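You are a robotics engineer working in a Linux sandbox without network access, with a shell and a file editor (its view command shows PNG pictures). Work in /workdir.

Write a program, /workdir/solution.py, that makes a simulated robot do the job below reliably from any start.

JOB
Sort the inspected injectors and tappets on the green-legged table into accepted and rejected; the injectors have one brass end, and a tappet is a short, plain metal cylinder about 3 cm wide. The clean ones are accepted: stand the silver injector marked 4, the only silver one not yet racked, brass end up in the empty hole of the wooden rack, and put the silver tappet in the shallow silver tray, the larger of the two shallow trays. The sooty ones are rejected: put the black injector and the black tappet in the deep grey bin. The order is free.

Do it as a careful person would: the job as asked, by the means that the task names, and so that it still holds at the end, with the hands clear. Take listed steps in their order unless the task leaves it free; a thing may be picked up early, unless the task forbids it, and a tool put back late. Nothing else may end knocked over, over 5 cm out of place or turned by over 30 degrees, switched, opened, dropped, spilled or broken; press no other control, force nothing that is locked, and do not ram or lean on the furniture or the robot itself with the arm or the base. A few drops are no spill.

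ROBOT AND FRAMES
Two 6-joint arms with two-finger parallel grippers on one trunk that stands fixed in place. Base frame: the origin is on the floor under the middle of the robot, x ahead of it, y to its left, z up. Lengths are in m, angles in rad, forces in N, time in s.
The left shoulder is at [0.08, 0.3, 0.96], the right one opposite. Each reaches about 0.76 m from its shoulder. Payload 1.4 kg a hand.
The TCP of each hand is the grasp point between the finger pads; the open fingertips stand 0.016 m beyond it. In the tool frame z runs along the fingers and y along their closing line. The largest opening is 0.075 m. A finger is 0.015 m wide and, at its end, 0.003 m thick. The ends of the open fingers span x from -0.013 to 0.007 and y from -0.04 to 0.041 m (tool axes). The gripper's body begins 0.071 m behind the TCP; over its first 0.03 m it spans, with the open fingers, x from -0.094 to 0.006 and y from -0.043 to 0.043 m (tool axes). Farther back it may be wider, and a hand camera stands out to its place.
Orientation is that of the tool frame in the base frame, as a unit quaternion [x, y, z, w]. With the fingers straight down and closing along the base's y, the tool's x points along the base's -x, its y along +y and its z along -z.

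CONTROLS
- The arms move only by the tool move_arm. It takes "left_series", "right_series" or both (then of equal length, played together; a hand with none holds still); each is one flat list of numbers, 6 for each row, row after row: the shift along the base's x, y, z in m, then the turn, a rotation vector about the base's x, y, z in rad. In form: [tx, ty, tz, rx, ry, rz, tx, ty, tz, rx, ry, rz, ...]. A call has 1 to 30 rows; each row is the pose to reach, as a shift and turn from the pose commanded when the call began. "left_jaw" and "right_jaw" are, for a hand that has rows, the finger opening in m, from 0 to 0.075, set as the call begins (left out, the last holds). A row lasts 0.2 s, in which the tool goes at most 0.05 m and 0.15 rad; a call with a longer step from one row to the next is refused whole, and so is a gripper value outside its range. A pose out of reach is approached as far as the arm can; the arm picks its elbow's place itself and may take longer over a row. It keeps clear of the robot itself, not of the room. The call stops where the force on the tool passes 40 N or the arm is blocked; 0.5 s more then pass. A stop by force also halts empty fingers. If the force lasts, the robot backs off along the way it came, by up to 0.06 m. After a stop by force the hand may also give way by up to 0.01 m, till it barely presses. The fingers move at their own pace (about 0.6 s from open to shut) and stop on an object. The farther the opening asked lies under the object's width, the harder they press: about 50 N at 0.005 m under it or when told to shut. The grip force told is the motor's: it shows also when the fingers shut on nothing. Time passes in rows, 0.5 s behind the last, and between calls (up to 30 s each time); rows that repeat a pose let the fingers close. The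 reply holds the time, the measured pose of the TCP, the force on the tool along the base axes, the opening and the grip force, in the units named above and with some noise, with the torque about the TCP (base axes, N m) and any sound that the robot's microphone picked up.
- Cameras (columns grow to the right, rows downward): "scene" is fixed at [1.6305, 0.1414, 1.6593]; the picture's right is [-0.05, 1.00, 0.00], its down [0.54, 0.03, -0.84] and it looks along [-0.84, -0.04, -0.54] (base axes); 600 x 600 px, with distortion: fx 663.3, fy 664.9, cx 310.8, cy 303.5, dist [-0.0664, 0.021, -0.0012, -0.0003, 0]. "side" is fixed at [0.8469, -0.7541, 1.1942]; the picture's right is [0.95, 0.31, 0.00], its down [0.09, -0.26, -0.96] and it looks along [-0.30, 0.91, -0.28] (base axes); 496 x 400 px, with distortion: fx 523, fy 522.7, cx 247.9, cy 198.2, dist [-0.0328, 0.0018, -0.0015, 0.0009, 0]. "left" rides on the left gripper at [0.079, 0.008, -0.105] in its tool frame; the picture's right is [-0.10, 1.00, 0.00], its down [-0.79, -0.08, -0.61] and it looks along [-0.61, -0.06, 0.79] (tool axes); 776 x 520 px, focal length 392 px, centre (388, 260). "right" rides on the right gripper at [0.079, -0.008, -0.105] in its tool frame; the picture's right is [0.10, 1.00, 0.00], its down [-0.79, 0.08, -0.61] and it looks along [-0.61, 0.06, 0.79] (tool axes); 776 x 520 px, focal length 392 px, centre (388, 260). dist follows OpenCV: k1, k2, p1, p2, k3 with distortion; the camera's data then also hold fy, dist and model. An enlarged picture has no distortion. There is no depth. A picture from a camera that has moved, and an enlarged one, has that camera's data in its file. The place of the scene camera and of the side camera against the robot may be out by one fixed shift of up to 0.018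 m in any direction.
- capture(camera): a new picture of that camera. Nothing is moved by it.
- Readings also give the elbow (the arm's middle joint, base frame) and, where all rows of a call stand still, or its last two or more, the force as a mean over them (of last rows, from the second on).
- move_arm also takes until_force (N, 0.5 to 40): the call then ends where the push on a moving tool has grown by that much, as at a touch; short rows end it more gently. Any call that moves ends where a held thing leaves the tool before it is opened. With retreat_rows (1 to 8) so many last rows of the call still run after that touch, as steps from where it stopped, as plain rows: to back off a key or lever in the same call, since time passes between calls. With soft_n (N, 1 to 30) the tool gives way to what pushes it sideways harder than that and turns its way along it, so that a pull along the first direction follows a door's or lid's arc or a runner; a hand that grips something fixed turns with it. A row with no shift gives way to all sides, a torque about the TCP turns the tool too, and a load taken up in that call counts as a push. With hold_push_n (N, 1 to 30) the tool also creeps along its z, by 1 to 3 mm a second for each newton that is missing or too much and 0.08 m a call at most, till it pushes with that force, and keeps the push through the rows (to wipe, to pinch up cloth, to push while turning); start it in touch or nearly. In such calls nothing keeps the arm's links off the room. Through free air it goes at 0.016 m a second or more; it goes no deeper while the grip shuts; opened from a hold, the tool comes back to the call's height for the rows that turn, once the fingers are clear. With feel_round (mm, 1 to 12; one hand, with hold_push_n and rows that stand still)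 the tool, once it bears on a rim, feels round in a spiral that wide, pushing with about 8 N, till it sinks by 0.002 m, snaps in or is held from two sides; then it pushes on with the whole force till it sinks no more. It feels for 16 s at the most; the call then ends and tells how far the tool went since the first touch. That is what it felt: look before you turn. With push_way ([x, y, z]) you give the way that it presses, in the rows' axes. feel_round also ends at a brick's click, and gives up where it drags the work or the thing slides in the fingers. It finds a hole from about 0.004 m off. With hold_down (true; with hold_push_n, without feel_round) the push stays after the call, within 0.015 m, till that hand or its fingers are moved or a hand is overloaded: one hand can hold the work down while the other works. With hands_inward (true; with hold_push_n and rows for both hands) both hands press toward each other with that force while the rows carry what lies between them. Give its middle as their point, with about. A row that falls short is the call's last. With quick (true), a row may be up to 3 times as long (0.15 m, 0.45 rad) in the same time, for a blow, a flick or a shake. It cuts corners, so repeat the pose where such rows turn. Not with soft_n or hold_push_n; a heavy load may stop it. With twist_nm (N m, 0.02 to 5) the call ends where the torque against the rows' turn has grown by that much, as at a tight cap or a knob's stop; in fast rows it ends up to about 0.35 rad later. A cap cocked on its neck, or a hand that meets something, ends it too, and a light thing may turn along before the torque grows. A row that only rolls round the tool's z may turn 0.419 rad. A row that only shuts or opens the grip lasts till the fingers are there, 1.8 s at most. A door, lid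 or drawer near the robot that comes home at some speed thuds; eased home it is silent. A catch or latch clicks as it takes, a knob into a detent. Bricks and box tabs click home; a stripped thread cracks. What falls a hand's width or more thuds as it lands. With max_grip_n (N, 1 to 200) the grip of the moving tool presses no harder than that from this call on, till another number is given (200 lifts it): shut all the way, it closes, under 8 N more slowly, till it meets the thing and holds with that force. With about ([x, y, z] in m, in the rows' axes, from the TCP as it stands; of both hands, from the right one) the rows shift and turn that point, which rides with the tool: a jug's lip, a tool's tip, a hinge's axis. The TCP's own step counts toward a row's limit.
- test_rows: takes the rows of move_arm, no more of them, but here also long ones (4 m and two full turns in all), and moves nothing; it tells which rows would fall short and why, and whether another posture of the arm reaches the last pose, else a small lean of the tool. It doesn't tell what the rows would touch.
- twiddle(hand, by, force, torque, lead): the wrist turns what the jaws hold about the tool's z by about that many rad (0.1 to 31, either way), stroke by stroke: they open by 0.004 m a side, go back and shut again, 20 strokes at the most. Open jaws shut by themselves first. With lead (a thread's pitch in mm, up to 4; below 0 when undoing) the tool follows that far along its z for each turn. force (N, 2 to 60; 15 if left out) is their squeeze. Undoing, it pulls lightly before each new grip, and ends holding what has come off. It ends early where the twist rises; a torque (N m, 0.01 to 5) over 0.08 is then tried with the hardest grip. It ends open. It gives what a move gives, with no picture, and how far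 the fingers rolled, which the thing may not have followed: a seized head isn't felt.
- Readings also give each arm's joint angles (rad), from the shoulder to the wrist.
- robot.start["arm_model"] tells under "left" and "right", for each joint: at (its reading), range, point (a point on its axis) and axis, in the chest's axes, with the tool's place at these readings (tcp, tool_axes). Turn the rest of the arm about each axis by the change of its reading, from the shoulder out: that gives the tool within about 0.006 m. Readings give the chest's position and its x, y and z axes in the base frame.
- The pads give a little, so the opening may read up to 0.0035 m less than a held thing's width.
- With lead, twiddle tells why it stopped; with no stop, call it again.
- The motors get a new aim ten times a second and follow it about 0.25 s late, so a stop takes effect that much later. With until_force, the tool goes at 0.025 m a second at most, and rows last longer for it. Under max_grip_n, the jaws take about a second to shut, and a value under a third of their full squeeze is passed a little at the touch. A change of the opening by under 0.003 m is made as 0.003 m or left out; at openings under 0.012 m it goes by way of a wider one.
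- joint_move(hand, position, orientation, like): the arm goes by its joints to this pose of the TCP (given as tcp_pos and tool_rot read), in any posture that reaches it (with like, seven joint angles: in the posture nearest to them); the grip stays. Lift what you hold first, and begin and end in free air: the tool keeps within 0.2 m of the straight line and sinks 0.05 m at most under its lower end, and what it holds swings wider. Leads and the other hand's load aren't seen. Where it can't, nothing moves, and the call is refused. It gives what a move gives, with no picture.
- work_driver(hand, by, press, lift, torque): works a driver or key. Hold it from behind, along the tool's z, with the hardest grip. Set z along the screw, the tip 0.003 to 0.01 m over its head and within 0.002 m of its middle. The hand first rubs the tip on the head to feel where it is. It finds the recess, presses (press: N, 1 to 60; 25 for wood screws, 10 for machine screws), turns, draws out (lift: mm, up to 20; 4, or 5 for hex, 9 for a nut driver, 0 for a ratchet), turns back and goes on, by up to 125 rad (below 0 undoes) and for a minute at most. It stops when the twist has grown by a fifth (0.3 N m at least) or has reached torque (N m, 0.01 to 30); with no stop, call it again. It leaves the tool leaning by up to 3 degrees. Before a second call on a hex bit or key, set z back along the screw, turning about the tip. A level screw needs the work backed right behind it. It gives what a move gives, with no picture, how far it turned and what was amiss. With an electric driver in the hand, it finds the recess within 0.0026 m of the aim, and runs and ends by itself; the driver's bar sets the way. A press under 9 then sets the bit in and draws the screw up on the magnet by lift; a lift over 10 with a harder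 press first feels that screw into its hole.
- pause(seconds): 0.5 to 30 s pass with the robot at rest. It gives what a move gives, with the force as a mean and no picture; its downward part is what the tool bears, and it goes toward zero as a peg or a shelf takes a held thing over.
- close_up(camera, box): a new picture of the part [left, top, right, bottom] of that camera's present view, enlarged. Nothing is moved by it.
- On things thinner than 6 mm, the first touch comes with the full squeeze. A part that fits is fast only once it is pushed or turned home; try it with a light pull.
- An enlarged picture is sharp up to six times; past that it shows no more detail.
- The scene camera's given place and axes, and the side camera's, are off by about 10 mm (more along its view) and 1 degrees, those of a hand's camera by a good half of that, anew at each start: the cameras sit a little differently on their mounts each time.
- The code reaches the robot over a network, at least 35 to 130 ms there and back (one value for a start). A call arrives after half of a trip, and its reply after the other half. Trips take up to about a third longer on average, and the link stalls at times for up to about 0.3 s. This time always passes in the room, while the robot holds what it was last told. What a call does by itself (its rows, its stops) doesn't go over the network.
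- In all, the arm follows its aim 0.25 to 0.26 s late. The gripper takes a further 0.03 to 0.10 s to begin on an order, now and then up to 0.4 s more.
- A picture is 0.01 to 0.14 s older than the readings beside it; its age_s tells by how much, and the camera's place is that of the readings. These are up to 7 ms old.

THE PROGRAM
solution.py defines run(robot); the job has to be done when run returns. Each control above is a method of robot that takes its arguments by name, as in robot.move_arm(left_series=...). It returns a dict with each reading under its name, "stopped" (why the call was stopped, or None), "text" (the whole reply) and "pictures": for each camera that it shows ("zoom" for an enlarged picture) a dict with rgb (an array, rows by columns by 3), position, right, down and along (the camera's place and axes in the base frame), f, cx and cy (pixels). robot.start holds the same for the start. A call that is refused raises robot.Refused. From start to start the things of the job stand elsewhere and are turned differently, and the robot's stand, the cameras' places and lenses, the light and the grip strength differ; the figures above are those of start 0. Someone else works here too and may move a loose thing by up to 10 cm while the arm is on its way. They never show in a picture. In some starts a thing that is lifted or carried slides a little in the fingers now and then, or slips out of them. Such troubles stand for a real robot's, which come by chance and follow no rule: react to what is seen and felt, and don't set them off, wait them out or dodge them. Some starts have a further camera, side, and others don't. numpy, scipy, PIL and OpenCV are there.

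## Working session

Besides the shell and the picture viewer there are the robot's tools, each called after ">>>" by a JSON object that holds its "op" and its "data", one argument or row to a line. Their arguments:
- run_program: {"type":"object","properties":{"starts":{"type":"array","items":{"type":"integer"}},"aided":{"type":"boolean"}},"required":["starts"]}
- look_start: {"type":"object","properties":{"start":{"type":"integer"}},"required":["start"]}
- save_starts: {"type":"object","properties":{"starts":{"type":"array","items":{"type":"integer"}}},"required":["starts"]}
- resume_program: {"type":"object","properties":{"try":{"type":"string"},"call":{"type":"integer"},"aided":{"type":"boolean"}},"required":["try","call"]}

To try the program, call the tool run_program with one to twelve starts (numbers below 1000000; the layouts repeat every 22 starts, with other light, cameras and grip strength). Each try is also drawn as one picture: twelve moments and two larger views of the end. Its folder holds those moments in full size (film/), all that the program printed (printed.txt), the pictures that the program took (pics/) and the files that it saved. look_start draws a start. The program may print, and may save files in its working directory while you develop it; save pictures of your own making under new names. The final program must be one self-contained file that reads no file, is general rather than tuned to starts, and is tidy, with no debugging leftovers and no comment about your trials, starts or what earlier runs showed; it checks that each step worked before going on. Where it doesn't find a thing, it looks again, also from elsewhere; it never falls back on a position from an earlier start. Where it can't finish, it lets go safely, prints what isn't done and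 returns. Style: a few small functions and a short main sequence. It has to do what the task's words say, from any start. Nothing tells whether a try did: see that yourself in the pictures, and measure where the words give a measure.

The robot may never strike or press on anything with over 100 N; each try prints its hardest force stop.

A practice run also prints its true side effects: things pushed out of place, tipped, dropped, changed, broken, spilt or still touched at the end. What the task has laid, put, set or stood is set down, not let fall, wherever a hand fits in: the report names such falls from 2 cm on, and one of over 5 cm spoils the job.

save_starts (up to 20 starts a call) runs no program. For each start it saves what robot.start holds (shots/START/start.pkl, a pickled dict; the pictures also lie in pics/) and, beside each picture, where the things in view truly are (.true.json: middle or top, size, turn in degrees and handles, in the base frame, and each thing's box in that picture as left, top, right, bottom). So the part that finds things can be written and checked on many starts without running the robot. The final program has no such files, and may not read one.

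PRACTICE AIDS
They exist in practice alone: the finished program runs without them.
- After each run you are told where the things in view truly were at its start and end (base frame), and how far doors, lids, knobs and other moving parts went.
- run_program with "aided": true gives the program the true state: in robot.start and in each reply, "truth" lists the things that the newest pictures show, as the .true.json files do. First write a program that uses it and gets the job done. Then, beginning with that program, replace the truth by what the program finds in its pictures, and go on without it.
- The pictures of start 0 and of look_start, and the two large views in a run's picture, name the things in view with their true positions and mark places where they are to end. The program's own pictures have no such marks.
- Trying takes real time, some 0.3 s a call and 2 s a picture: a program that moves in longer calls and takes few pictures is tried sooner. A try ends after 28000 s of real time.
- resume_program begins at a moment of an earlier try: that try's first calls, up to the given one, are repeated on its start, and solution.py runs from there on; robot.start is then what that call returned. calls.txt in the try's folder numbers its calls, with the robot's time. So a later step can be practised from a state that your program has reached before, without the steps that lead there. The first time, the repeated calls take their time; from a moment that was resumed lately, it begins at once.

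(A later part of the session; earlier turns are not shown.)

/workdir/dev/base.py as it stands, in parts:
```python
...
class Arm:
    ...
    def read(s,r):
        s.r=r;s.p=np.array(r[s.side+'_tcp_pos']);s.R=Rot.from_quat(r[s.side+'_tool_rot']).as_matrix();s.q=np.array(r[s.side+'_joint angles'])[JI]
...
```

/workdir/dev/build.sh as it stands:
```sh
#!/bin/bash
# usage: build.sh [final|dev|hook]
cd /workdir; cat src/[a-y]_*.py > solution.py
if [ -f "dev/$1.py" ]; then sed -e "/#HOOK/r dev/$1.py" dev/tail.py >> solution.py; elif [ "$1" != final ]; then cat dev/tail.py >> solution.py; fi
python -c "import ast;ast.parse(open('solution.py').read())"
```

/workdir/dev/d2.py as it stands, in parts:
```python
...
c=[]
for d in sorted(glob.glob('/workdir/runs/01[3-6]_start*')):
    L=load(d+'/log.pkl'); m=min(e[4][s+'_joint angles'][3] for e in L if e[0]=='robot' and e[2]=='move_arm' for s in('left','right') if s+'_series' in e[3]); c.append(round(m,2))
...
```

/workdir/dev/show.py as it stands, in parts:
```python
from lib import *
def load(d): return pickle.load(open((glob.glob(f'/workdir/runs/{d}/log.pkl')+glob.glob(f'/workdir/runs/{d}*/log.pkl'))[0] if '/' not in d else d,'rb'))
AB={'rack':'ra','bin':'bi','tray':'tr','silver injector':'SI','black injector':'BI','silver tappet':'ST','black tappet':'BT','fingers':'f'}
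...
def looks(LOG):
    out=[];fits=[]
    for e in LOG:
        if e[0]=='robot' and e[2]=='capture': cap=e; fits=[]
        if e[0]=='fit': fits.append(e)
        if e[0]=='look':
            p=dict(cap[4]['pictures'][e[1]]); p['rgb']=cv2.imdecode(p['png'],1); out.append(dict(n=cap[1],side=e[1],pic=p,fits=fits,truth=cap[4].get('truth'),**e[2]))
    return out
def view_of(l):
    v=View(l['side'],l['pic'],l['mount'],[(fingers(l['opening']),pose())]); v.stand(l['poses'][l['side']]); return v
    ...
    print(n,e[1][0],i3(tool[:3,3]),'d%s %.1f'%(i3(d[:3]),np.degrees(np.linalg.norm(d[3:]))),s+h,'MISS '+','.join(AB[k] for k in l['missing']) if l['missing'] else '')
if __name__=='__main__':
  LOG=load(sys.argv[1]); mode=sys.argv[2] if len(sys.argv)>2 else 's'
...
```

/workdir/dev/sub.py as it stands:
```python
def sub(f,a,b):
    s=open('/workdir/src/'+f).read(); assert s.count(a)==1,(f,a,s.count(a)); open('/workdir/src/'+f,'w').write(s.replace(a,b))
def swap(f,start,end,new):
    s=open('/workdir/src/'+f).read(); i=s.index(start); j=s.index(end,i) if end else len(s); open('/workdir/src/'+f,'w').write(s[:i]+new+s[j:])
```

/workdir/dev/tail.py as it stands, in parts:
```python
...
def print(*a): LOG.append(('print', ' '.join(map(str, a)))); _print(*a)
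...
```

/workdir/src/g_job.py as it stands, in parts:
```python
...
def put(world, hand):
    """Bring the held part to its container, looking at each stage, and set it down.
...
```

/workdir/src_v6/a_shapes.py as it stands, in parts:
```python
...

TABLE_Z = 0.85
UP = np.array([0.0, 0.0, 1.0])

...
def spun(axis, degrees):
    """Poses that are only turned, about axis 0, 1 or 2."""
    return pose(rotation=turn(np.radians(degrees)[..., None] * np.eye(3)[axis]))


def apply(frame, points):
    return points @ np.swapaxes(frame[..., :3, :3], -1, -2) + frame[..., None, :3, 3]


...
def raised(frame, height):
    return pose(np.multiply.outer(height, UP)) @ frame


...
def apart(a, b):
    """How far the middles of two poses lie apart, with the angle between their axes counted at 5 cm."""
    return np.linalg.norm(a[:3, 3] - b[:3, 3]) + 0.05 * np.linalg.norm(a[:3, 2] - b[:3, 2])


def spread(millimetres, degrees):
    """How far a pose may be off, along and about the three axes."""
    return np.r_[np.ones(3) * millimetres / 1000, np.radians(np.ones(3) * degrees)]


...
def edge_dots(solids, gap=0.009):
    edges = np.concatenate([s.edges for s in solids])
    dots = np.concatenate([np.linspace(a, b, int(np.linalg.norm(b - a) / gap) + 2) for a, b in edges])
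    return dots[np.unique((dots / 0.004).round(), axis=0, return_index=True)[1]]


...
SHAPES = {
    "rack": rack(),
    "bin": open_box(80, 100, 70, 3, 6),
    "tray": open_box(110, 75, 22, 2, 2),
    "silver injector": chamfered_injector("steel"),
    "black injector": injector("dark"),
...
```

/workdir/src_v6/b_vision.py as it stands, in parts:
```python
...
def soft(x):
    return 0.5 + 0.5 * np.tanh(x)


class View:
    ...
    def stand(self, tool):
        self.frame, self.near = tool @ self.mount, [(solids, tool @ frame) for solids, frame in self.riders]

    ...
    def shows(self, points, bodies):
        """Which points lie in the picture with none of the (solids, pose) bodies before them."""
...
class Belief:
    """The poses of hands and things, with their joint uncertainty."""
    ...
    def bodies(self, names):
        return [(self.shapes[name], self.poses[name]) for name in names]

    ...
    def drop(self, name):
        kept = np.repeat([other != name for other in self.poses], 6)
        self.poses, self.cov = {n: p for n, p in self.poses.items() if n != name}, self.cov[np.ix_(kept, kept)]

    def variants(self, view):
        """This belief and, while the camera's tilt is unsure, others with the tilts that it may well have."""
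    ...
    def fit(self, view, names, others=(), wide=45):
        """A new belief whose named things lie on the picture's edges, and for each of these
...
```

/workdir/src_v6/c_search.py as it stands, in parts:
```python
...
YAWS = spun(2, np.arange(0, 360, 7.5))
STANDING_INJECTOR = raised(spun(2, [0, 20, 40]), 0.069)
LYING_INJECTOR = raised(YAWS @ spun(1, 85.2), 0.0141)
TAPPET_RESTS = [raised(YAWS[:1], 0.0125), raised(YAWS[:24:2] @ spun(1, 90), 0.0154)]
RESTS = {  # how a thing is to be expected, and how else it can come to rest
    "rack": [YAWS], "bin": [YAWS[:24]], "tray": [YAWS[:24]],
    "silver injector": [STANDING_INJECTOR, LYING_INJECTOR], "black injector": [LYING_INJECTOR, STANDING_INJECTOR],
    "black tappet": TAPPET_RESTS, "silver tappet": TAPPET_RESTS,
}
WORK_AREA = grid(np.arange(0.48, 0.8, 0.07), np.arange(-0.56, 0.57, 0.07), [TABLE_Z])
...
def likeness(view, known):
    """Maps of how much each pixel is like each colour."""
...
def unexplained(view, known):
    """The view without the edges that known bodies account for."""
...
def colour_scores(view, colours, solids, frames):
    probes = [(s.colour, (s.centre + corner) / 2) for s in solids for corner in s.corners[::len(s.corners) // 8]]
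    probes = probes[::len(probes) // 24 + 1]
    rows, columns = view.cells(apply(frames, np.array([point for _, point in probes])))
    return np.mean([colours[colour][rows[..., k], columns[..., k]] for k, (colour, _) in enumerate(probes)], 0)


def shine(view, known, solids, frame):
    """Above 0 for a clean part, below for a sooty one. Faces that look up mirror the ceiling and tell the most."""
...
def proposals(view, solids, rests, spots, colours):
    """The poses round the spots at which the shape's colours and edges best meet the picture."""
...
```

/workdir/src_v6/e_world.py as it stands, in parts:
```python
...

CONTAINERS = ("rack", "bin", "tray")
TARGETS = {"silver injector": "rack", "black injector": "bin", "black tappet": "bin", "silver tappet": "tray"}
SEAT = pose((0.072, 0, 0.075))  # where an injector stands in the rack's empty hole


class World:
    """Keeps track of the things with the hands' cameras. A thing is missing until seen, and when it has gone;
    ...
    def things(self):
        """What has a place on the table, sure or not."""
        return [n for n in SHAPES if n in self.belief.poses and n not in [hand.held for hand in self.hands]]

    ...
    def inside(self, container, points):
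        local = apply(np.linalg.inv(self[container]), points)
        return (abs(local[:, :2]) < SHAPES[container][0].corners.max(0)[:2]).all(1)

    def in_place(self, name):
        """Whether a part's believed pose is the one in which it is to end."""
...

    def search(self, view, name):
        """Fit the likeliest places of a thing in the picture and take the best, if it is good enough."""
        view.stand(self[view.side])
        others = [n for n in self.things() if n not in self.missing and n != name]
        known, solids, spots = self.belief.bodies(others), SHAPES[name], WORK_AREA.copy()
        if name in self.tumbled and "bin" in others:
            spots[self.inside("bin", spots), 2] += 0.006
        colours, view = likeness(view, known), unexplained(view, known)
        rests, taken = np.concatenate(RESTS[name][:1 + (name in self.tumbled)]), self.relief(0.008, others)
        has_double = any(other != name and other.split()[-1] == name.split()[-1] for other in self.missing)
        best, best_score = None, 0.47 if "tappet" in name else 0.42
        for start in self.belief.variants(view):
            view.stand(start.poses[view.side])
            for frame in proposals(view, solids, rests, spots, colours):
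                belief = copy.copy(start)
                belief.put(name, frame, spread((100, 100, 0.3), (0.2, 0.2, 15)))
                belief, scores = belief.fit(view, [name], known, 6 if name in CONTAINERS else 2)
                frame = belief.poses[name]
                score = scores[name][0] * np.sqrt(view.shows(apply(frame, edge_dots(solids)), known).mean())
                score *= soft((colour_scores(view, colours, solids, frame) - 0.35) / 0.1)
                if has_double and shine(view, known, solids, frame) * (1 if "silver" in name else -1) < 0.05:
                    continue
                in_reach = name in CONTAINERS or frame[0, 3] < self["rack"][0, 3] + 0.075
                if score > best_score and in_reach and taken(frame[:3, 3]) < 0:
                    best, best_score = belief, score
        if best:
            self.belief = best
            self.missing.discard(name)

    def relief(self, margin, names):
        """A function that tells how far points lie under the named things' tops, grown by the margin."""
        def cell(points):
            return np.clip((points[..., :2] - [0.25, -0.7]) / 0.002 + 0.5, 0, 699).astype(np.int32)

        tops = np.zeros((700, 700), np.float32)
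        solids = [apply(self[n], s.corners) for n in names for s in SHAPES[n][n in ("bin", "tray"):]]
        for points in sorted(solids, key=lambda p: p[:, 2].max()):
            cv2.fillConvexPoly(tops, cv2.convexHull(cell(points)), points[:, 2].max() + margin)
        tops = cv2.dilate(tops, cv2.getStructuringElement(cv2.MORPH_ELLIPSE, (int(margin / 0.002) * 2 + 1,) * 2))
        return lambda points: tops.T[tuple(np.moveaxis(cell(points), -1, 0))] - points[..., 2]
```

>>> {"op": "run_program", "data": {
  "starts": [200,201,202,203,204,205,206,207,208,209,210]
}}

```text
start 200: the program ran to its end; ended at 306 s after 155 calls; force stops 0; side effects: none; picture: runs/022_start200/film.png
truly, at the start (base frame, m): diesel injector middle [0.59, -0.035, 0.902], turned -163.0 degrees; injector rack fourth hole top [0.69, -0.017, 0.855], turned -90.0 degrees; bucket tappet middle [0.583, 0.128, 0.862], turned -11.0 degrees; tappet tray middle [0.66, 0.367, 0.861], turned -151.0 degrees; sooty injector middle [0.544, -0.268, 0.864], turned 8.0 degrees; parts bin middle [0.715, -0.15, 0.885], turned -180.0 degrees; sooty tappet middle [0.597, -0.339, 0.862], turned 86.0 degrees; diesel injector middle [0.69, 0.127, 0.908], turned 180.0 degrees; diesel injector middle [0.69, 0.079, 0.908], turned -180.0 degrees; injector rack middle [0.69, 0.055, 0.875], turned -90.0 degrees; diesel injector middle [0.69, 0.031, 0.908], turned -180.0 degrees
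truly, at the end (base frame, m): diesel injector middle [0.688, -0.018, 0.908], turned -177.0 degrees; injector rack fourth hole top [0.69, -0.017, 0.855], turned -90.0 degrees; bucket tappet middle [0.649, 0.367, 0.865], turned 49.0 degrees; tappet tray middle [0.66, 0.367, 0.861], turned -151.0 degrees; sooty injector middle [0.7, -0.166, 0.867], turned 8.0 degrees; parts bin middle [0.715, -0.15, 0.885], turned -180.0 degrees; sooty tappet middle [0.711, -0.105, 0.865], turned 125.0 degrees; diesel injector middle [0.69, 0.127, 0.908], turned 180.0 degrees; diesel injector middle [0.69, 0.079, 0.908], turned 180.0 degrees; diesel injector middle [0.69, 0.031, 0.908], turned 180.0 degrees; injector rack middle [0.69, 0.055, 0.875], turned -90.0 degrees; m-ten bolt middle [0.83, 0.17, 0.868], turned -90.0 degrees; m-ten bolt middle [0.83, 0.125, 0.868], turned -90.0 degrees; spanner middle [0.84, -0.082, 0.853], turned -78.0 degrees
the silver injector is in the rack
the black injector is in the bin
the black tappet is in the bin
the silver tappet is in the tray

start 201: the program ran to its end; ended at 261 s after 132 calls; force stops 0; side effects: none; picture: runs/022_start201/film.png
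truly, at the start (base frame, m): diesel injector middle [0.529, -0.038, 0.902], turned -41.0 degrees; injector rack fourth hole top [0.69, -0.017, 0.855], turned -90.0 degrees; bucket tappet middle [0.573, 0.27, 0.862], turned -140.0 degrees; tappet tray middle [0.72, 0.28, 0.861], turned -90.0 degrees; sooty injector middle [0.531, -0.142, 0.864], turned -126.0 degrees; parts bin middle [0.689, -0.19, 0.885], turned 172.0 degrees; sooty tappet middle [0.522, -0.342, 0.862], turned -114.0 degrees; diesel injector middle [0.69, 0.127, 0.908], turned 180.0 degrees; diesel injector middle [0.69, 0.079, 0.908], turned -180.0 degrees; injector rack middle [0.69, 0.055, 0.875], turned -90.0 degrees; diesel injector middle [0.69, 0.031, 0.908], turned -180.0 degrees
truly, at the end (base frame, m): diesel injector middle [0.688, -0.017, 0.908], turned -54.0 degrees; injector rack fourth hole top [0.69, -0.017, 0.855], turned -90.0 degrees; bucket tappet middle [0.698, 0.272, 0.865], turned -139.0 degrees; tappet tray middle [0.72, 0.28, 0.861], turned -90.0 degrees; sooty injector middle [0.691, -0.186, 0.867], turned -175.0 degrees; parts bin middle [0.689, -0.192, 0.885], turned 172.0 degrees; sooty tappet middle [0.7, -0.245, 0.865], turned -124.0 degrees; diesel injector middle [0.69, 0.127, 0.908], turned 180.0 degrees; diesel injector middle [0.69, 0.079, 0.908], turned 180.0 degrees; diesel injector middle [0.69, 0.031, 0.908], turned 180.0 degrees; injector rack middle [0.69, 0.055, 0.875], turned -90.0 degrees
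the silver injector is in the rack
the black injector is in the bin
the black tappet is in the bin
the silver tappet is in the tray

start 202: the program ran to its end; ended at 271 s after 133 calls; force stops 0; side effects: none; picture: runs/022_start202/film.png
truly, at the start (base frame, m): diesel injector middle [0.594, -0.093, 0.902], turned -2.0 degrees; injector rack fourth hole top [0.69, -0.017, 0.855], turned -90.0 degrees; bucket tappet middle [0.647, 0.204, 0.862], turned -99.0 degrees; tappet tray middle [0.672, 0.324, 0.861], turned 8.0 degrees; sooty injector middle [0.521, -0.113, 0.864], turned 78.0 degrees; parts bin middle [0.715, -0.15, 0.885], turned -180.0 degrees; sooty tappet middle [0.596, -0.337, 0.862], turned -5.0 degrees; diesel injector middle [0.69, 0.127, 0.908], turned 180.0 degrees; diesel injector middle [0.69, 0.079, 0.908], turned -180.0 degrees; injector rack middle [0.69, 0.055, 0.875], turned -90.0 degrees; diesel injector middle [0.69, 0.031, 0.908], turned -180.0 degrees
truly, at the end (base frame, m): diesel injector middle [0.689, -0.016, 0.908], turned 12.0 degrees; injector rack fourth hole top [0.69, -0.017, 0.855], turned -90.0 degrees; bucket tappet middle [0.654, 0.33, 0.865], turned -78.0 degrees; tappet tray middle [0.672, 0.324, 0.861], turned 8.0 degrees; sooty injector middle [0.7, -0.169, 0.866], turned 4.0 degrees; parts bin middle [0.715, -0.15, 0.885], turned -180.0 degrees; sooty tappet middle [0.71, -0.099, 0.865], turned 5.0 degrees; diesel injector middle [0.69, 0.127, 0.908], turned 180.0 degrees; diesel injector middle [0.69, 0.079, 0.908], turned -180.0 degrees; diesel injector middle [0.69, 0.031, 0.908], turned -180.0 degrees; injector rack middle [0.69, 0.055, 0.875], turned -90.0 degrees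; m-ten bolt middle [0.83, 0.17, 0.868], turned -90.0 degrees; m-ten bolt middle [0.83, 0.125, 0.868], turned -90.0 degrees
the silver injector is in the rack
the black injector is in the bin
the black tappet is in the bin
the silver tappet is in the tray

start 203: the program ran to its end; ended at 273 s after 137 calls; force stops 0; side effects: none; picture: runs/022_start203/film.png
truly, at the start (base frame, m): diesel injector middle [0.562, -0.137, 0.902], turned 62.0 degrees; injector rack fourth hole top [0.69, -0.067, 0.855], turned -90.0 degrees; bucket tappet middle [0.58, 0.115, 0.862], turned 15.0 degrees; tappet tray middle [0.681, 0.332, 0.861], turned -65.0 degrees; sooty injector middle [0.524, -0.211, 0.864], turned 174.0 degrees; parts bin middle [0.715, -0.2, 0.885], turned -180.0 degrees; sooty tappet middle [0.627, -0.394, 0.862], turned -108.0 degrees; diesel injector middle [0.69, 0.077, 0.908], turned 180.0 degrees; diesel injector middle [0.69, 0.029, 0.908], turned -180.0 degrees; diesel injector middle [0.69, -0.019, 0.908], turned -180.0 degrees; injector rack middle [0.69, 0.005, 0.875], turned -90.0 degrees
truly, at the end (base frame, m): diesel injector middle [0.69, -0.067, 0.908], turned 71.0 degrees; injector rack fourth hole top [0.69, -0.067, 0.855], turned -90.0 degrees; bucket tappet middle [0.67, 0.324, 0.865], turned 41.0 degrees; tappet tray middle [0.681, 0.332, 0.861], turned -65.0 degrees; sooty injector middle [0.725, -0.215, 0.866], turned -173.0 degrees; parts bin middle [0.715, -0.2, 0.885], turned -180.0 degrees; sooty tappet middle [0.714, -0.155, 0.865], turned -126.0 degrees; diesel injector middle [0.69, 0.077, 0.908], turned 180.0 degrees; diesel injector middle [0.69, 0.029, 0.908], turned 180.0 degrees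; diesel injector middle [0.69, -0.019, 0.908], turned 180.0 degrees; injector rack middle [0.69, 0.005, 0.875], turned -90.0 degrees
the silver injector is in the rack
the black injector is in the bin
the black tappet is in the bin
the silver tappet is in the tray

start 204: the program ran to its end; ended at 279 s after 143 calls; force stops 0; side effects: none; picture: runs/022_start204/film.png
truly, at the start (base frame, m): diesel injector middle [0.599, 0.009, 0.902], turned 46.0 degrees; injector rack fourth hole top [0.69, 0.033, 0.855], turned -90.0 degrees; bucket tappet middle [0.626, 0.221, 0.862], turned 90.0 degrees; tappet tray middle [0.706, 0.451, 0.861], turned 84.0 degrees; sooty injector middle [0.576, -0.233, 0.864], turned -5.0 degrees; parts bin middle [0.715, -0.1, 0.885], turned -180.0 degrees; sooty tappet middle [0.661, -0.277, 0.862], turned 90.0 degrees; diesel injector middle [0.69, 0.177, 0.908], turned 180.0 degrees; diesel injector middle [0.69, 0.129, 0.908], turned -180.0 degrees; injector rack middle [0.69, 0.105, 0.875], turned -90.0 degrees; diesel injector middle [0.69, 0.081, 0.908], turned -180.0 degrees; m-ten bolt middle [0.83, 0.22, 0.868], turned -90.0 degrees
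truly, at the end (base frame, m): diesel injector middle [0.689, 0.034, 0.908], turned 83.0 degrees; injector rack fourth hole top [0.69, 0.033, 0.855], turned -90.0 degrees; bucket tappet middle [0.698, 0.442, 0.865], turned 116.0 degrees; tappet tray middle [0.706, 0.451, 0.861], turned 84.0 degrees; sooty injector middle [0.713, -0.127, 0.867], turned 5.0 degrees; parts bin middle [0.715, -0.1, 0.885], turned 180.0 degrees; sooty tappet middle [0.724, -0.079, 0.865], turned 100.0 degrees; diesel injector middle [0.69, 0.177, 0.908], turned 180.0 degrees; diesel injector middle [0.69, 0.129, 0.908], turned 180.0 degrees; diesel injector middle [0.69, 0.081, 0.908], turned 180.0 degrees; injector rack middle [0.69, 0.105, 0.875], turned -90.0 degrees; m-ten bolt middle [0.83, 0.175, 0.868], turned -90.0 degrees; m-ten bolt middle [0.83, 0.22, 0.868], turned -90.0 degrees
the tray is not where it was
the silver injector is in the rack
the black injector is in the bin
the black tappet is in the bin
the silver tappet is in the tray

start 205: the program ran to its end; ended at 329 s after 146 calls; force stops 0; side effects: none; picture: runs/022_start205/film.png
truly, at the start (base frame, m): diesel injector middle [0.504, -0.067, 0.902], turned 67.0 degrees; injector rack fourth hole top [0.69, -0.017, 0.855], turned -90.0 degrees; bucket tappet middle [0.508, 0.268, 0.862], turned 15.0 degrees; tappet tray middle [0.693, 0.324, 0.861], turned -97.0 degrees; sooty injector middle [0.518, -0.17, 0.864], turned -52.0 degrees; parts bin middle [0.715, -0.15, 0.885], turned -180.0 degrees; sooty tappet middle [0.576, -0.263, 0.862], turned -158.0 degrees; diesel injector middle [0.69, 0.127, 0.908], turned 180.0 degrees; diesel injector middle [0.69, 0.079, 0.908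], turned -180.0 degrees; injector rack middle [0.69, 0.055, 0.875], turned -90.0 degrees; diesel injector middle [0.69, 0.031, 0.908], turned -180.0 degrees
truly, at the end (base frame, m): diesel injector middle [0.691, -0.019, 0.909], turned 33.0 degrees; injector rack fourth hole top [0.69, -0.017, 0.855], turned -90.0 degrees; bucket tappet middle [0.697, 0.336, 0.865], turned 27.0 degrees; tappet tray middle [0.693, 0.324, 0.861], turned -97.0 degrees; sooty injector middle [0.702, -0.188, 0.866], turned 1.0 degrees; parts bin middle [0.715, -0.15, 0.885], turned -180.0 degrees; sooty tappet middle [0.715, -0.133, 0.865], turned -146.0 degrees; diesel injector middle [0.69, 0.127, 0.908], turned 180.0 degrees; diesel injector middle [0.69, 0.079, 0.908], turned 180.0 degrees; diesel injector middle [0.69, 0.031, 0.908], turned 180.0 degrees; injector rack middle [0.69, 0.055, 0.875], turned -90.0 degrees; m-ten bolt middle [0.83, 0.17, 0.868], turned -90.0 degrees; m-ten bolt middle [0.83, 0.125, 0.868], turned -90.0 degrees
the silver injector is in the rack
the black injector is in the bin
the black tappet is in the bin
the silver tappet is in the tray

start 206: the program ran to its end; ended at 280 s after 135 calls; force stops 0; side effects: none; picture: runs/022_start206/film.png
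truly, at the start (base frame, m): diesel injector middle [0.575, -0.03, 0.902], turned 12.0 degrees; injector rack fourth hole top [0.69, -0.017, 0.855], turned -90.0 degrees; bucket tappet middle [0.555, 0.28, 0.862], turned -32.0 degrees; tappet tray middle [0.72, 0.28, 0.861], turned -90.0 degrees; sooty injector middle [0.517, -0.101, 0.864], turned 91.0 degrees; parts bin middle [0.715, -0.15, 0.885], turned -180.0 degrees; sooty tappet middle [0.494, -0.358, 0.862], turned 1.0 degrees; diesel injector middle [0.69, 0.127, 0.908], turned 180.0 degrees; diesel injector middle [0.69, 0.079, 0.908], turned -180.0 degrees; injector rack middle [0.69, 0.055, 0.875], turned -90.0 degrees; diesel injector middle [0.69, 0.031, 0.908], turned -180.0 degrees
truly, at the end (base frame, m): diesel injector middle [0.689, -0.018, 0.908], turned 13.0 degrees; injector rack fourth hole top [0.69, -0.017, 0.855], turned -90.0 degrees; bucket tappet middle [0.718, 0.285, 0.865], turned -16.0 degrees; tappet tray middle [0.72, 0.28, 0.861], turned -90.0 degrees; sooty injector middle [0.719, -0.172, 0.867], turned 1.0 degrees; parts bin middle [0.715, -0.15, 0.885], turned 180.0 degrees; sooty tappet middle [0.721, -0.123, 0.865], turned -9.0 degrees; diesel injector middle [0.69, 0.127, 0.908], turned 180.0 degrees; diesel injector middle [0.69, 0.079, 0.908], turned 180.0 degrees; diesel injector middle [0.69, 0.031, 0.908], turned 180.0 degrees; injector rack middle [0.69, 0.055, 0.875], turned -90.0 degrees; m-ten bolt middle [0.83, 0.17, 0.868], turned -90.0 degrees; m-ten bolt middle [0.83, 0.125, 0.868], turned -90.0 degrees
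the silver injector is in the rack
the black injector is in the bin
the black tappet is in the bin
the silver tappet is in the tray

start 207: the program ran to its end; ended at 1133 s after 231 calls; force stops 0; side effects: none; picture: runs/022_start207/film.png
truly, at the start (base frame, m): diesel injector middle [0.598, -0.022, 0.902], turned 136.0 degrees; injector rack fourth hole top [0.69, -0.017, 0.855], turned -90.0 degrees; bucket tappet middle [0.559, 0.256, 0.862], turned -120.0 degrees; tappet tray middle [0.72, 0.28, 0.861], turned -90.0 degrees; sooty injector middle [0.528, -0.142, 0.864], turned -37.0 degrees; parts bin middle [0.715, -0.15, 0.885], turned -180.0 degrees; sooty tappet middle [0.507, -0.338, 0.862], turned -71.0 degrees; diesel injector middle [0.69, 0.127, 0.908], turned 180.0 degrees; diesel injector middle [0.69, 0.079, 0.908], turned -180.0 degrees; injector rack middle [0.69, 0.055, 0.875], turned -90.0 degrees; diesel injector middle [0.69, 0.031, 0.908], turned -180.0 degrees
truly, at the end (base frame, m): diesel injector middle [0.69, -0.019, 0.908], turned 129.0 degrees; injector rack fourth hole top [0.69, -0.017, 0.855], turned -90.0 degrees; bucket tappet middle [0.698, 0.275, 0.865], turned -117.0 degrees; tappet tray middle [0.72, 0.28, 0.861], turned -90.0 degrees; sooty injector middle [0.707, -0.169, 0.866], turned 6.0 degrees; parts bin middle [0.715, -0.15, 0.885], turned -180.0 degrees; sooty tappet middle [0.707, -0.112, 0.865], turned -99.0 degrees; diesel injector middle [0.69, 0.127, 0.908], turned 180.0 degrees; diesel injector middle [0.69, 0.079, 0.908], turned -180.0 degrees; diesel injector middle [0.69, 0.031, 0.908], turned -180.0 degrees; injector rack middle [0.69, 0.055, 0.875], turned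 -90.0 degrees; m-ten bolt middle [0.83, 0.17, 0.868], turned -90.0 degrees; m-ten bolt middle [0.83, 0.125, 0.868], turned -90.0 degrees
the silver injector slipped out of the fingers
NOT DONE: the silver injector is not in the rack; the silver injector was not found
the black injector is in the bin
the black tappet is in the bin
the silver tappet is in the tray

start 208: the program ran to its end; ended at 284 s after 137 calls; force stops 0; side effects: none; picture: runs/022_start208/film.png
truly, at the start (base frame, m): diesel injector middle [0.582, -0.068, 0.902], turned 55.0 degrees; injector rack fourth hole top [0.69, -0.017, 0.855], turned -90.0 degrees; bucket tappet middle [0.59, 0.296, 0.862], turned -138.0 degrees; tappet tray middle [0.72, 0.28, 0.861], turned -90.0 degrees; sooty injector middle [0.529, -0.162, 0.864], turned -20.0 degrees; parts bin middle [0.715, -0.15, 0.885], turned -180.0 degrees; sooty tappet middle [0.605, -0.366, 0.862], turned 16.0 degrees; diesel injector middle [0.69, 0.127, 0.908], turned 180.0 degrees; diesel injector middle [0.69, 0.079, 0.908], turned -180.0 degrees; injector rack middle [0.69, 0.055, 0.875], turned -90.0 degrees; diesel injector middle [0.69, 0.031, 0.908], turned -180.0 degrees
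truly, at the end (base frame, m): diesel injector middle [0.69, -0.019, 0.908], turned 43.0 degrees; injector rack fourth hole top [0.69, -0.017, 0.855], turned -90.0 degrees; bucket tappet middle [0.707, 0.301, 0.865], turned -147.0 degrees; tappet tray middle [0.72, 0.28, 0.861], turned -90.0 degrees; sooty injector middle [0.706, -0.172, 0.867], turned -9.0 degrees; parts bin middle [0.715, -0.15, 0.885], turned 180.0 degrees; sooty tappet middle [0.729, -0.109, 0.865], turned 27.0 degrees; diesel injector middle [0.69, 0.127, 0.908], turned -180.0 degrees; diesel injector middle [0.69, 0.079, 0.908], turned -180.0 degrees; diesel injector middle [0.69, 0.031, 0.908], turned -180.0 degrees; injector rack middle [0.69, 0.055, 0.875], turned -90.0 degrees; m-ten bolt middle [0.83, 0.17, 0.868], turned -90.0 degrees; m-ten bolt middle [0.83, 0.125, 0.868], turned -90.0 degrees
the silver injector is in the rack
the black injector is in the bin
the black tappet is in the bin
the silver tappet is in the tray

start 209: the program ran to its end; ended at 294 s after 146 calls; force stops 0; side effects: none; picture: runs/022_start209/film.png
truly, at the start (base frame, m): diesel injector middle [0.507, 0.027, 0.902], turned 1.0 degrees; injector rack fourth hole top [0.69, 0.033, 0.855], turned -90.0 degrees; bucket tappet middle [0.586, 0.184, 0.862], turned -110.0 degrees; tappet tray middle [0.7, 0.381, 0.861], turned 78.0 degrees; sooty injector middle [0.572, -0.08, 0.864], turned -87.0 degrees; parts bin middle [0.715, -0.1, 0.885], turned -180.0 degrees; sooty tappet middle [0.519, -0.328, 0.862], turned -102.0 degrees; diesel injector middle [0.69, 0.177, 0.908], turned 180.0 degrees; diesel injector middle [0.69, 0.129, 0.908], turned -180.0 degrees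; injector rack middle [0.69, 0.105, 0.875], turned -90.0 degrees; diesel injector middle [0.69, 0.081, 0.908], turned -180.0 degrees; m-ten bolt middle [0.83, 0.22, 0.868], turned -90.0 degrees
truly, at the end (base frame, m): diesel injector middle [0.691, 0.033, 0.908], turned 38.0 degrees; injector rack fourth hole top [0.69, 0.033, 0.855], turned -90.0 degrees; bucket tappet middle [0.708, 0.38, 0.865], turned -91.0 degrees; tappet tray middle [0.7, 0.381, 0.861], turned 79.0 degrees; sooty injector middle [0.72, -0.108, 0.867], turned -175.0 degrees; parts bin middle [0.715, -0.1, 0.885], turned 180.0 degrees; sooty tappet middle [0.732, -0.052, 0.865], turned -84.0 degrees; diesel injector middle [0.69, 0.177, 0.908], turned -180.0 degrees; diesel injector middle [0.69, 0.129, 0.908], turned -180.0 degrees; diesel injector middle [0.69, 0.081, 0.908], turned -180.0 degrees; injector rack middle [0.69, 0.105, 0.875], turned -90.0 degrees; m-ten bolt middle [0.83, 0.175, 0.868], turned -90.0 degrees; m-ten bolt middle [0.83, 0.22, 0.868], turned -90.0 degrees
the silver injector is in the rack
the black injector is in the bin
the black tappet is in the bin
the silver tappet is in the tray

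start 210: the program ran to its end; ended at 297 s after 152 calls; force stops 0; side effects: none; picture: runs/022_start210/film.png
truly, at the start (base frame, m): diesel injector middle [0.595, -0.051, 0.902], turned 40.0 degrees; injector rack fourth hole top [0.69, -0.017, 0.855], turned -90.0 degrees; bucket tappet middle [0.542, 0.24, 0.862], turned 92.0 degrees; tappet tray middle [0.72, 0.28, 0.861], turned -90.0 degrees; sooty injector middle [0.547, -0.161, 0.864], turned -75.0 degrees; parts bin middle [0.715, -0.15, 0.885], turned -180.0 degrees; sooty tappet middle [0.563, -0.38, 0.862], turned 122.0 degrees; diesel injector middle [0.69, 0.127, 0.908], turned 180.0 degrees; diesel injector middle [0.69, 0.079, 0.908], turned -180.0 degrees; injector rack middle [0.69, 0.055, 0.875], turned -90.0 degrees; diesel injector middle [0.69, 0.031, 0.908], turned -180.0 degrees
truly, at the end (base frame, m): diesel injector middle [0.69, -0.017, 0.908], turned 30.0 degrees; injector rack fourth hole top [0.69, -0.017, 0.855], turned -90.0 degrees; bucket tappet middle [0.715, 0.282, 0.865], turned 104.0 degrees; tappet tray middle [0.72, 0.28, 0.861], turned -90.0 degrees; sooty injector middle [0.721, -0.171, 0.867], turned -172.0 degrees; parts bin middle [0.715, -0.15, 0.885], turned 180.0 degrees; sooty tappet middle [0.73, -0.106, 0.865], turned 137.0 degrees; diesel injector middle [0.69, 0.127, 0.908], turned -180.0 degrees; diesel injector middle [0.69, 0.079, 0.908], turned -180.0 degrees; diesel injector middle [0.69, 0.031, 0.908], turned -180.0 degrees; injector rack middle [0.69, 0.055, 0.875], turned -90.0 degrees; m-ten bolt middle [0.83, 0.17, 0.868], turned -90.0 degrees; m-ten bolt middle [0.83, 0.125, 0.868], turned -90.0 degrees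; spanner middle [0.84, -0.082, 0.853], turned -78.0 degrees
the silver injector is in the rack
the black injector is in the bin
the black tappet is in the bin
the silver tappet is in the tray
```

```bash
cd /workdir && cp solution.py dev/final_022.py && cp -r src src_v6; ls runs/022_start207 runs/022_start207/pics | head -40; head -50 runs/022_start207/calls.txt | tr '\n' ';'
```

```text
runs/022_start207:
calls.txt
film
film.png
pics
printed.txt
solution.py

runs/022_start207/pics:
000_left.json
000_left.png
000_right.json
000_right.png
000_scene.json
000_scene.png
000_side.json
000_side.png
004_right.json
004_right.png
008_left.json
008_left.png
011_right.json
011_right.png
013_left.json
013_left.png
016_right.json
016_right.png
019_left.json
019_left.png
025_right.json
025_right.png
027_right.json
027_right.png
030_right.json
030_right.png
032_right.json
032_right.png
038_right.json
038_right.png
042_right.json
1 3.5 s move_arm;2 7.5 s move_arm;3 7.6 s capture;4 32.2 s move_arm;5 36.2 s move_arm;6 36.3 s capture;7 44.3 s move_arm;8 44.4 s capture;9 47.1 s move_arm;10 47.2 s capture;11 52.6 s move_arm;12 52.7 s capture;13 58.7 s move_arm;14 58.8 s capture;15 65.0 s move_arm;16 66.8 s move_arm;17 72.4 s move_arm;18 72.5 s capture;19 75.5 s move_arm;20 75.6 s capture;21 77.8 s move_arm;22 77.8 s capture;23 79.8 s move_arm;24 79.9 s capture;25 82.2 s move_arm;26 83.6 s move_arm;27 85.0 s move_arm;28 86.3 s move_arm;29 86.4 s capture;30 89.1 s move_arm;31 91.6 s move_arm;32 91.7 s capture;33 93.7 s move_arm;34 93.8 s capture;35 96.6 s move_arm;36 98.6 s move_arm;37 100.5 s move_arm;38 106.5 s move_arm;39 106.6 s capture;40 114.0 s capture;41 125.3 s move_arm;42 125.4 s capture;43 133.1 s capture;44 145.5 s move_arm;45 145.6 s capture;46 156.2 s move_arm;47 156.4 s capture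;48 166.3 s capture;49 174.5 s capture;50 187.7 s move_arm;
```

View /workdir/runs/022_start207/film.png

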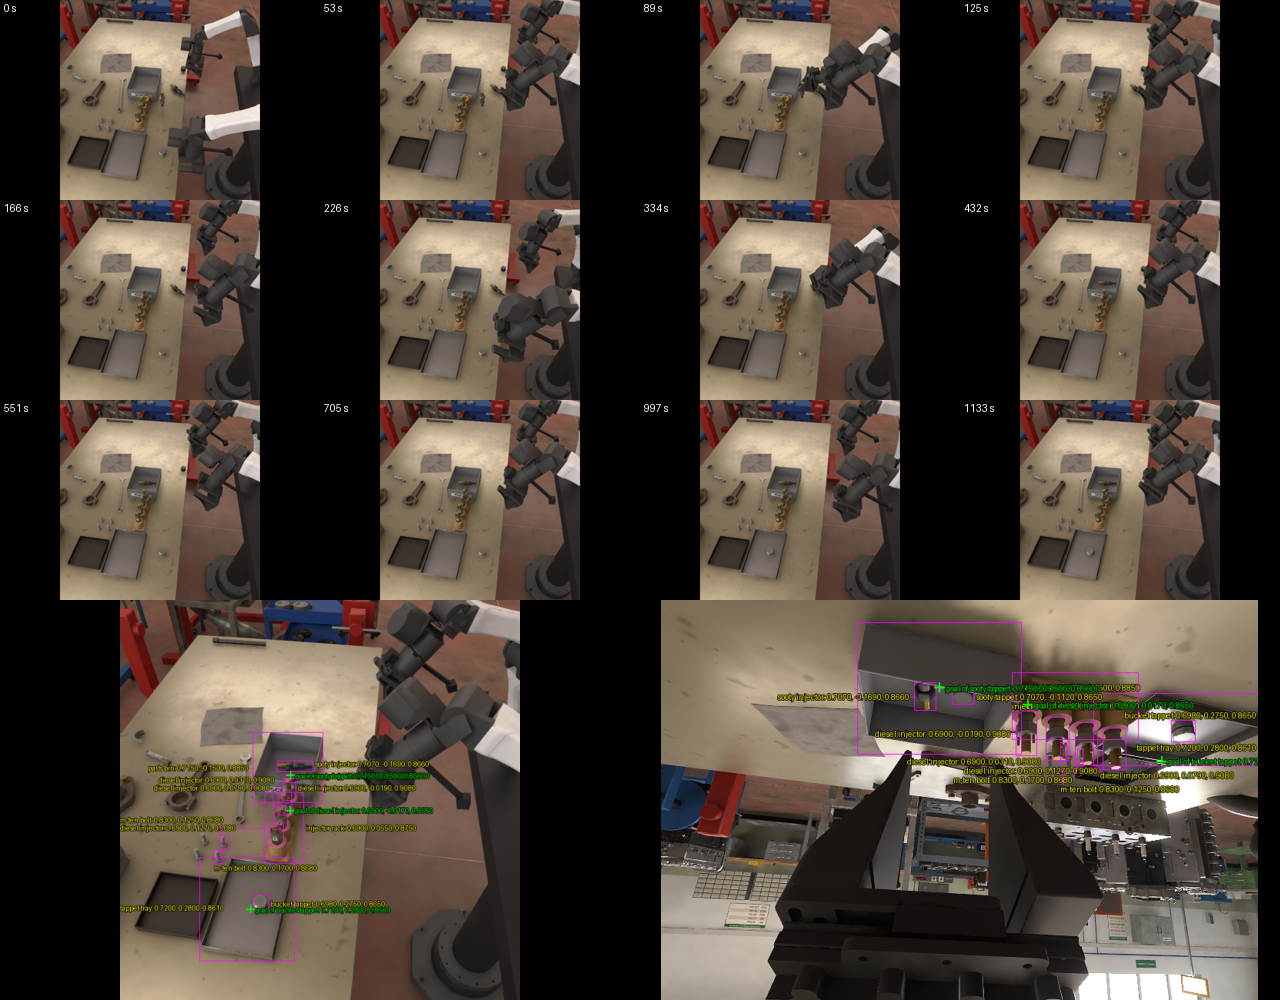

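```bash
cd /workdir/dev && nproc && cat > d4.py <<'E'
from show import *
from multiprocessing import Pool
name='silver injector'
def one(d):
    LOG=load(d+'/log.pkl'); out=[]
    for l in looks(LOG):
        if l['held'] or 'rack' in l['missing'] or l['poses'][l['side']][2,3]<1.04: continue
        full=name in l['stowed']
        b=Belief(SHAPES); b.poses,b.cov=dict(l['poses']),l['cov'].copy()
        if name in b.poses: b.drop(name)
        view=view_of(l); others=[n for n in SHAPES if n in b.poses and n not in l['missing']]; known=b.bodies(others); solids=SHAPES[name]
        colours,view=likeness(view,known),unexplained(view,known); best=(0,0,0,0)
        for frame in b.poses['rack']@SEAT@spun(2,[0,20,40]):
            c=copy.copy(b); c.put(name,frame,spread((100,100,.3),(.2,.2,15))); c,sc=c.fit(view,[name],known,2); F=c.poses[name]
            vis=view.shows(apply(F,edge_dots(solids)),known).mean(); col=colour_scores(view,colours,solids,F)
            best=max(best,(sc[name][0],vis,col,sc[name][1]))
        out.append((full,*best))
    return out
if __name__=='__main__':
    R=np.array(sum(Pool(4).map(one,sorted(glob.glob('/workdir/runs/01[3-6]_start*'))),[]),float); np.set_printoptions(precision=2)
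    for full in (0,1):
        r=R[R[:,0]==full]; print('full',full,len(r))
        s=r[:,1]*np.sqrt(r[:,2])*soft((r[:,3]-.35)/.1)
        for k,v in (('met',r[:,1]),('vis',r[:,2]),('colour',r[:,3]),('len',r[:,4]),('score',s)): print('  ',k,np.percentile(v,[0,5,25,50,75,95,100]))
E
time python d4.py
```

```text
2
full 0 298
   met [0.   0.05 0.11 0.15 0.17 0.22 0.34]
   vis [0.   0.11 0.63 0.63 0.63 0.67 0.86]
   colour [0.1  0.11 0.24 0.31 0.51 0.6  0.65]
   len [  0.    22.85  89.   100.   103.   120.3  142.  ]
   score [0.   0.   0.01 0.04 0.09 0.16 0.2 ]
full 1 41
   met [0.   0.   0.39 0.42 0.46 0.53 0.55]
   vis [0.   0.01 0.63 0.63 0.63 0.63 0.63]
   colour [0.28 0.3  0.59 0.65 0.66 0.69 0.91]
   len [  0.   0.  89.  95. 102. 105. 111.]
   score [0.   0.   0.31 0.33 0.36 0.42 0.43]
real	1m3.077s
user	1m44.725s
sys	0m4.081s
```

```bash
cd /workdir/dev && python - <<'E'
from sub import *
swap('e_world.py','    def search(self, view, name):','    def relief(','''    def search(self, view, name):
        """Fit the likeliest places of a thing in the picture and take the best, if it is good enough.
        A lost injector may also have dropped into its hole, which hides a part of it."""
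        view.stand(self[view.side])
        others = [n for n in self.things() if n not in self.missing and n != name]
        known, solids, spots = self.belief.bodies(others), SHAPES[name], WORK_AREA.copy()
        if name in self.tumbled and "bin" in others:
            spots[self.inside("bin", spots), 2] += 0.006
        seats = self["rack"] @ SEAT @ HEXAGON_SPINS if name in self.tumbled and TARGETS[name] == "rack" else []
        colours, view = likeness(view, known), unexplained(view, known)
        rests, taken = np.concatenate(RESTS[name][:1 + (name in self.tumbled)]), self.relief(0.008, others)
        has_double = any(other != name and other.split()[-1] == name.split()[-1] for other in self.missing)
        best, best_score = None, 0.47 if "tappet" in name else 0.42
        for start in self.belief.variants(view):
            view.stand(start.poses[view.side])
            for frame in [*proposals(view, solids, rests, spots, colours), *seats]:
                belief, score = try_out(start, view, name, frame, known, colours)
                frame = belief.poses[name]
                if has_double and shine(view, known, solids, frame) * (1 if "silver" in name else -1) < 0.05:
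                    continue
                if any(apart(frame, seat) < 0.008 for seat in seats):
                    score *= 1.4
                elif taken(frame[:3, 3]) >= 0 or name in TARGETS and frame[0, 3] > self["rack"][0, 3] + 0.075:
                    continue
                if score > best_score:
                    best, best_score = belief, score
        if best:
            self.belief = best
            self.missing.discard(name)

''')
sub('c_search.py','''STANDING_INJECTOR = raised(spun(2, [0, 20, 40]), 0.069)
''','''HEXAGON_SPINS = spun(2, [0, 20, 40])
STANDING_INJECTOR = raised(HEXAGON_SPINS, 0.069)
''')
s=open('/workdir/src/c_search.py').read()
open('/workdir/src/c_search.py','w').write(s+'''

def try_out(belief, view, name, frame, known, colours):
    """A new belief with the thing fitted near that pose, and how well its edges and colours bear it out."""
    belief, solids = copy.copy(belief), SHAPES[name]
    belief.put(name, frame, spread((100, 100, 0.3), (0.2, 0.2, 15)))
    belief, scores = belief.fit(view, [name], known, 6 if name in CONTAINERS else 2)
    frame = belief.poses[name]
    shown = view.shows(apply(frame, edge_dots(solids)), known).mean()
    return belief, scores[name][0] * np.sqrt(shown) * soft((colour_scores(view, colours, solids, frame) - 0.35) / 0.1)
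''')
sub('e_world.py','''CONTAINERS = ("rack", "bin", "tray")
TARGETS = {"silver injector": "rack", "black injector": "bin", "black tappet": "bin", "silver tappet": "tray"}
''','')
sub('a_shapes.py','''TABLE_Z = 0.85
''','''TARGETS = {"silver injector": "rack", "black injector": "bin", "black tappet": "bin", "silver tappet": "tray"}
CONTAINERS = ("rack", "bin", "tray")
TABLE_Z = 0.85
''')
E
cat > d5.py <<'E'
from show import *
from multiprocessing import Pool
name='silver injector'
def one(d):
    LOG=load(d+'/log.pkl'); out=[]; L=[l for l in looks(LOG) if not(l['held'] or 'rack' in l['missing'] or l['poses'][l['side']][2,3]<1.04)]
    full=[l for l in L if name in l['stowed']][:2]; empty=[l for l in L if name not in l['stowed'] and name not in l['missing']][-1:]
    for l in full+empty:
        W=World.__new__(World); W.hands=[]; W.belief=Belief(SHAPES); W.belief.poses,W.belief.cov=dict(l['poses']),l['cov'].copy()
        was=W[name]; W.belief.drop(name); W.missing=set(l['missing'])|{name}; W.tumbled={name}; W.stowed=set()
        W.search(view_of(l),name)
        out.append((name in l['stowed'],'none' if name in W.missing else 'seat' if W.in_place(name) else 'same' if np.linalg.norm((W[name]-was)[:3,3])<.015 else 'OTHER '+d[-8:]+' %d'%l['n']))
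    return out
if __name__=='__main__':
    import collections
    print(collections.Counter(sum(Pool(2).map(one,sorted(glob.glob('/workdir/runs/01[3-6]_start*'))),[])))
E
time python d5.py
```

```text
Counter({(False, 'same'): 30, (True, 'seat'): 14, (False, 'none'): 5})
real	4m15.837s
user	6m53.385s
sys	0m1.944s
```

```bash
cd /workdir && dev/build.sh final && awk 'length>120{print FNR": "length}' solution.py; cp solution.py dev/final_023.py; md5sum solution.py
```

```text
3815e3d40ab48f9028e0ea300403b898  solution.py
```

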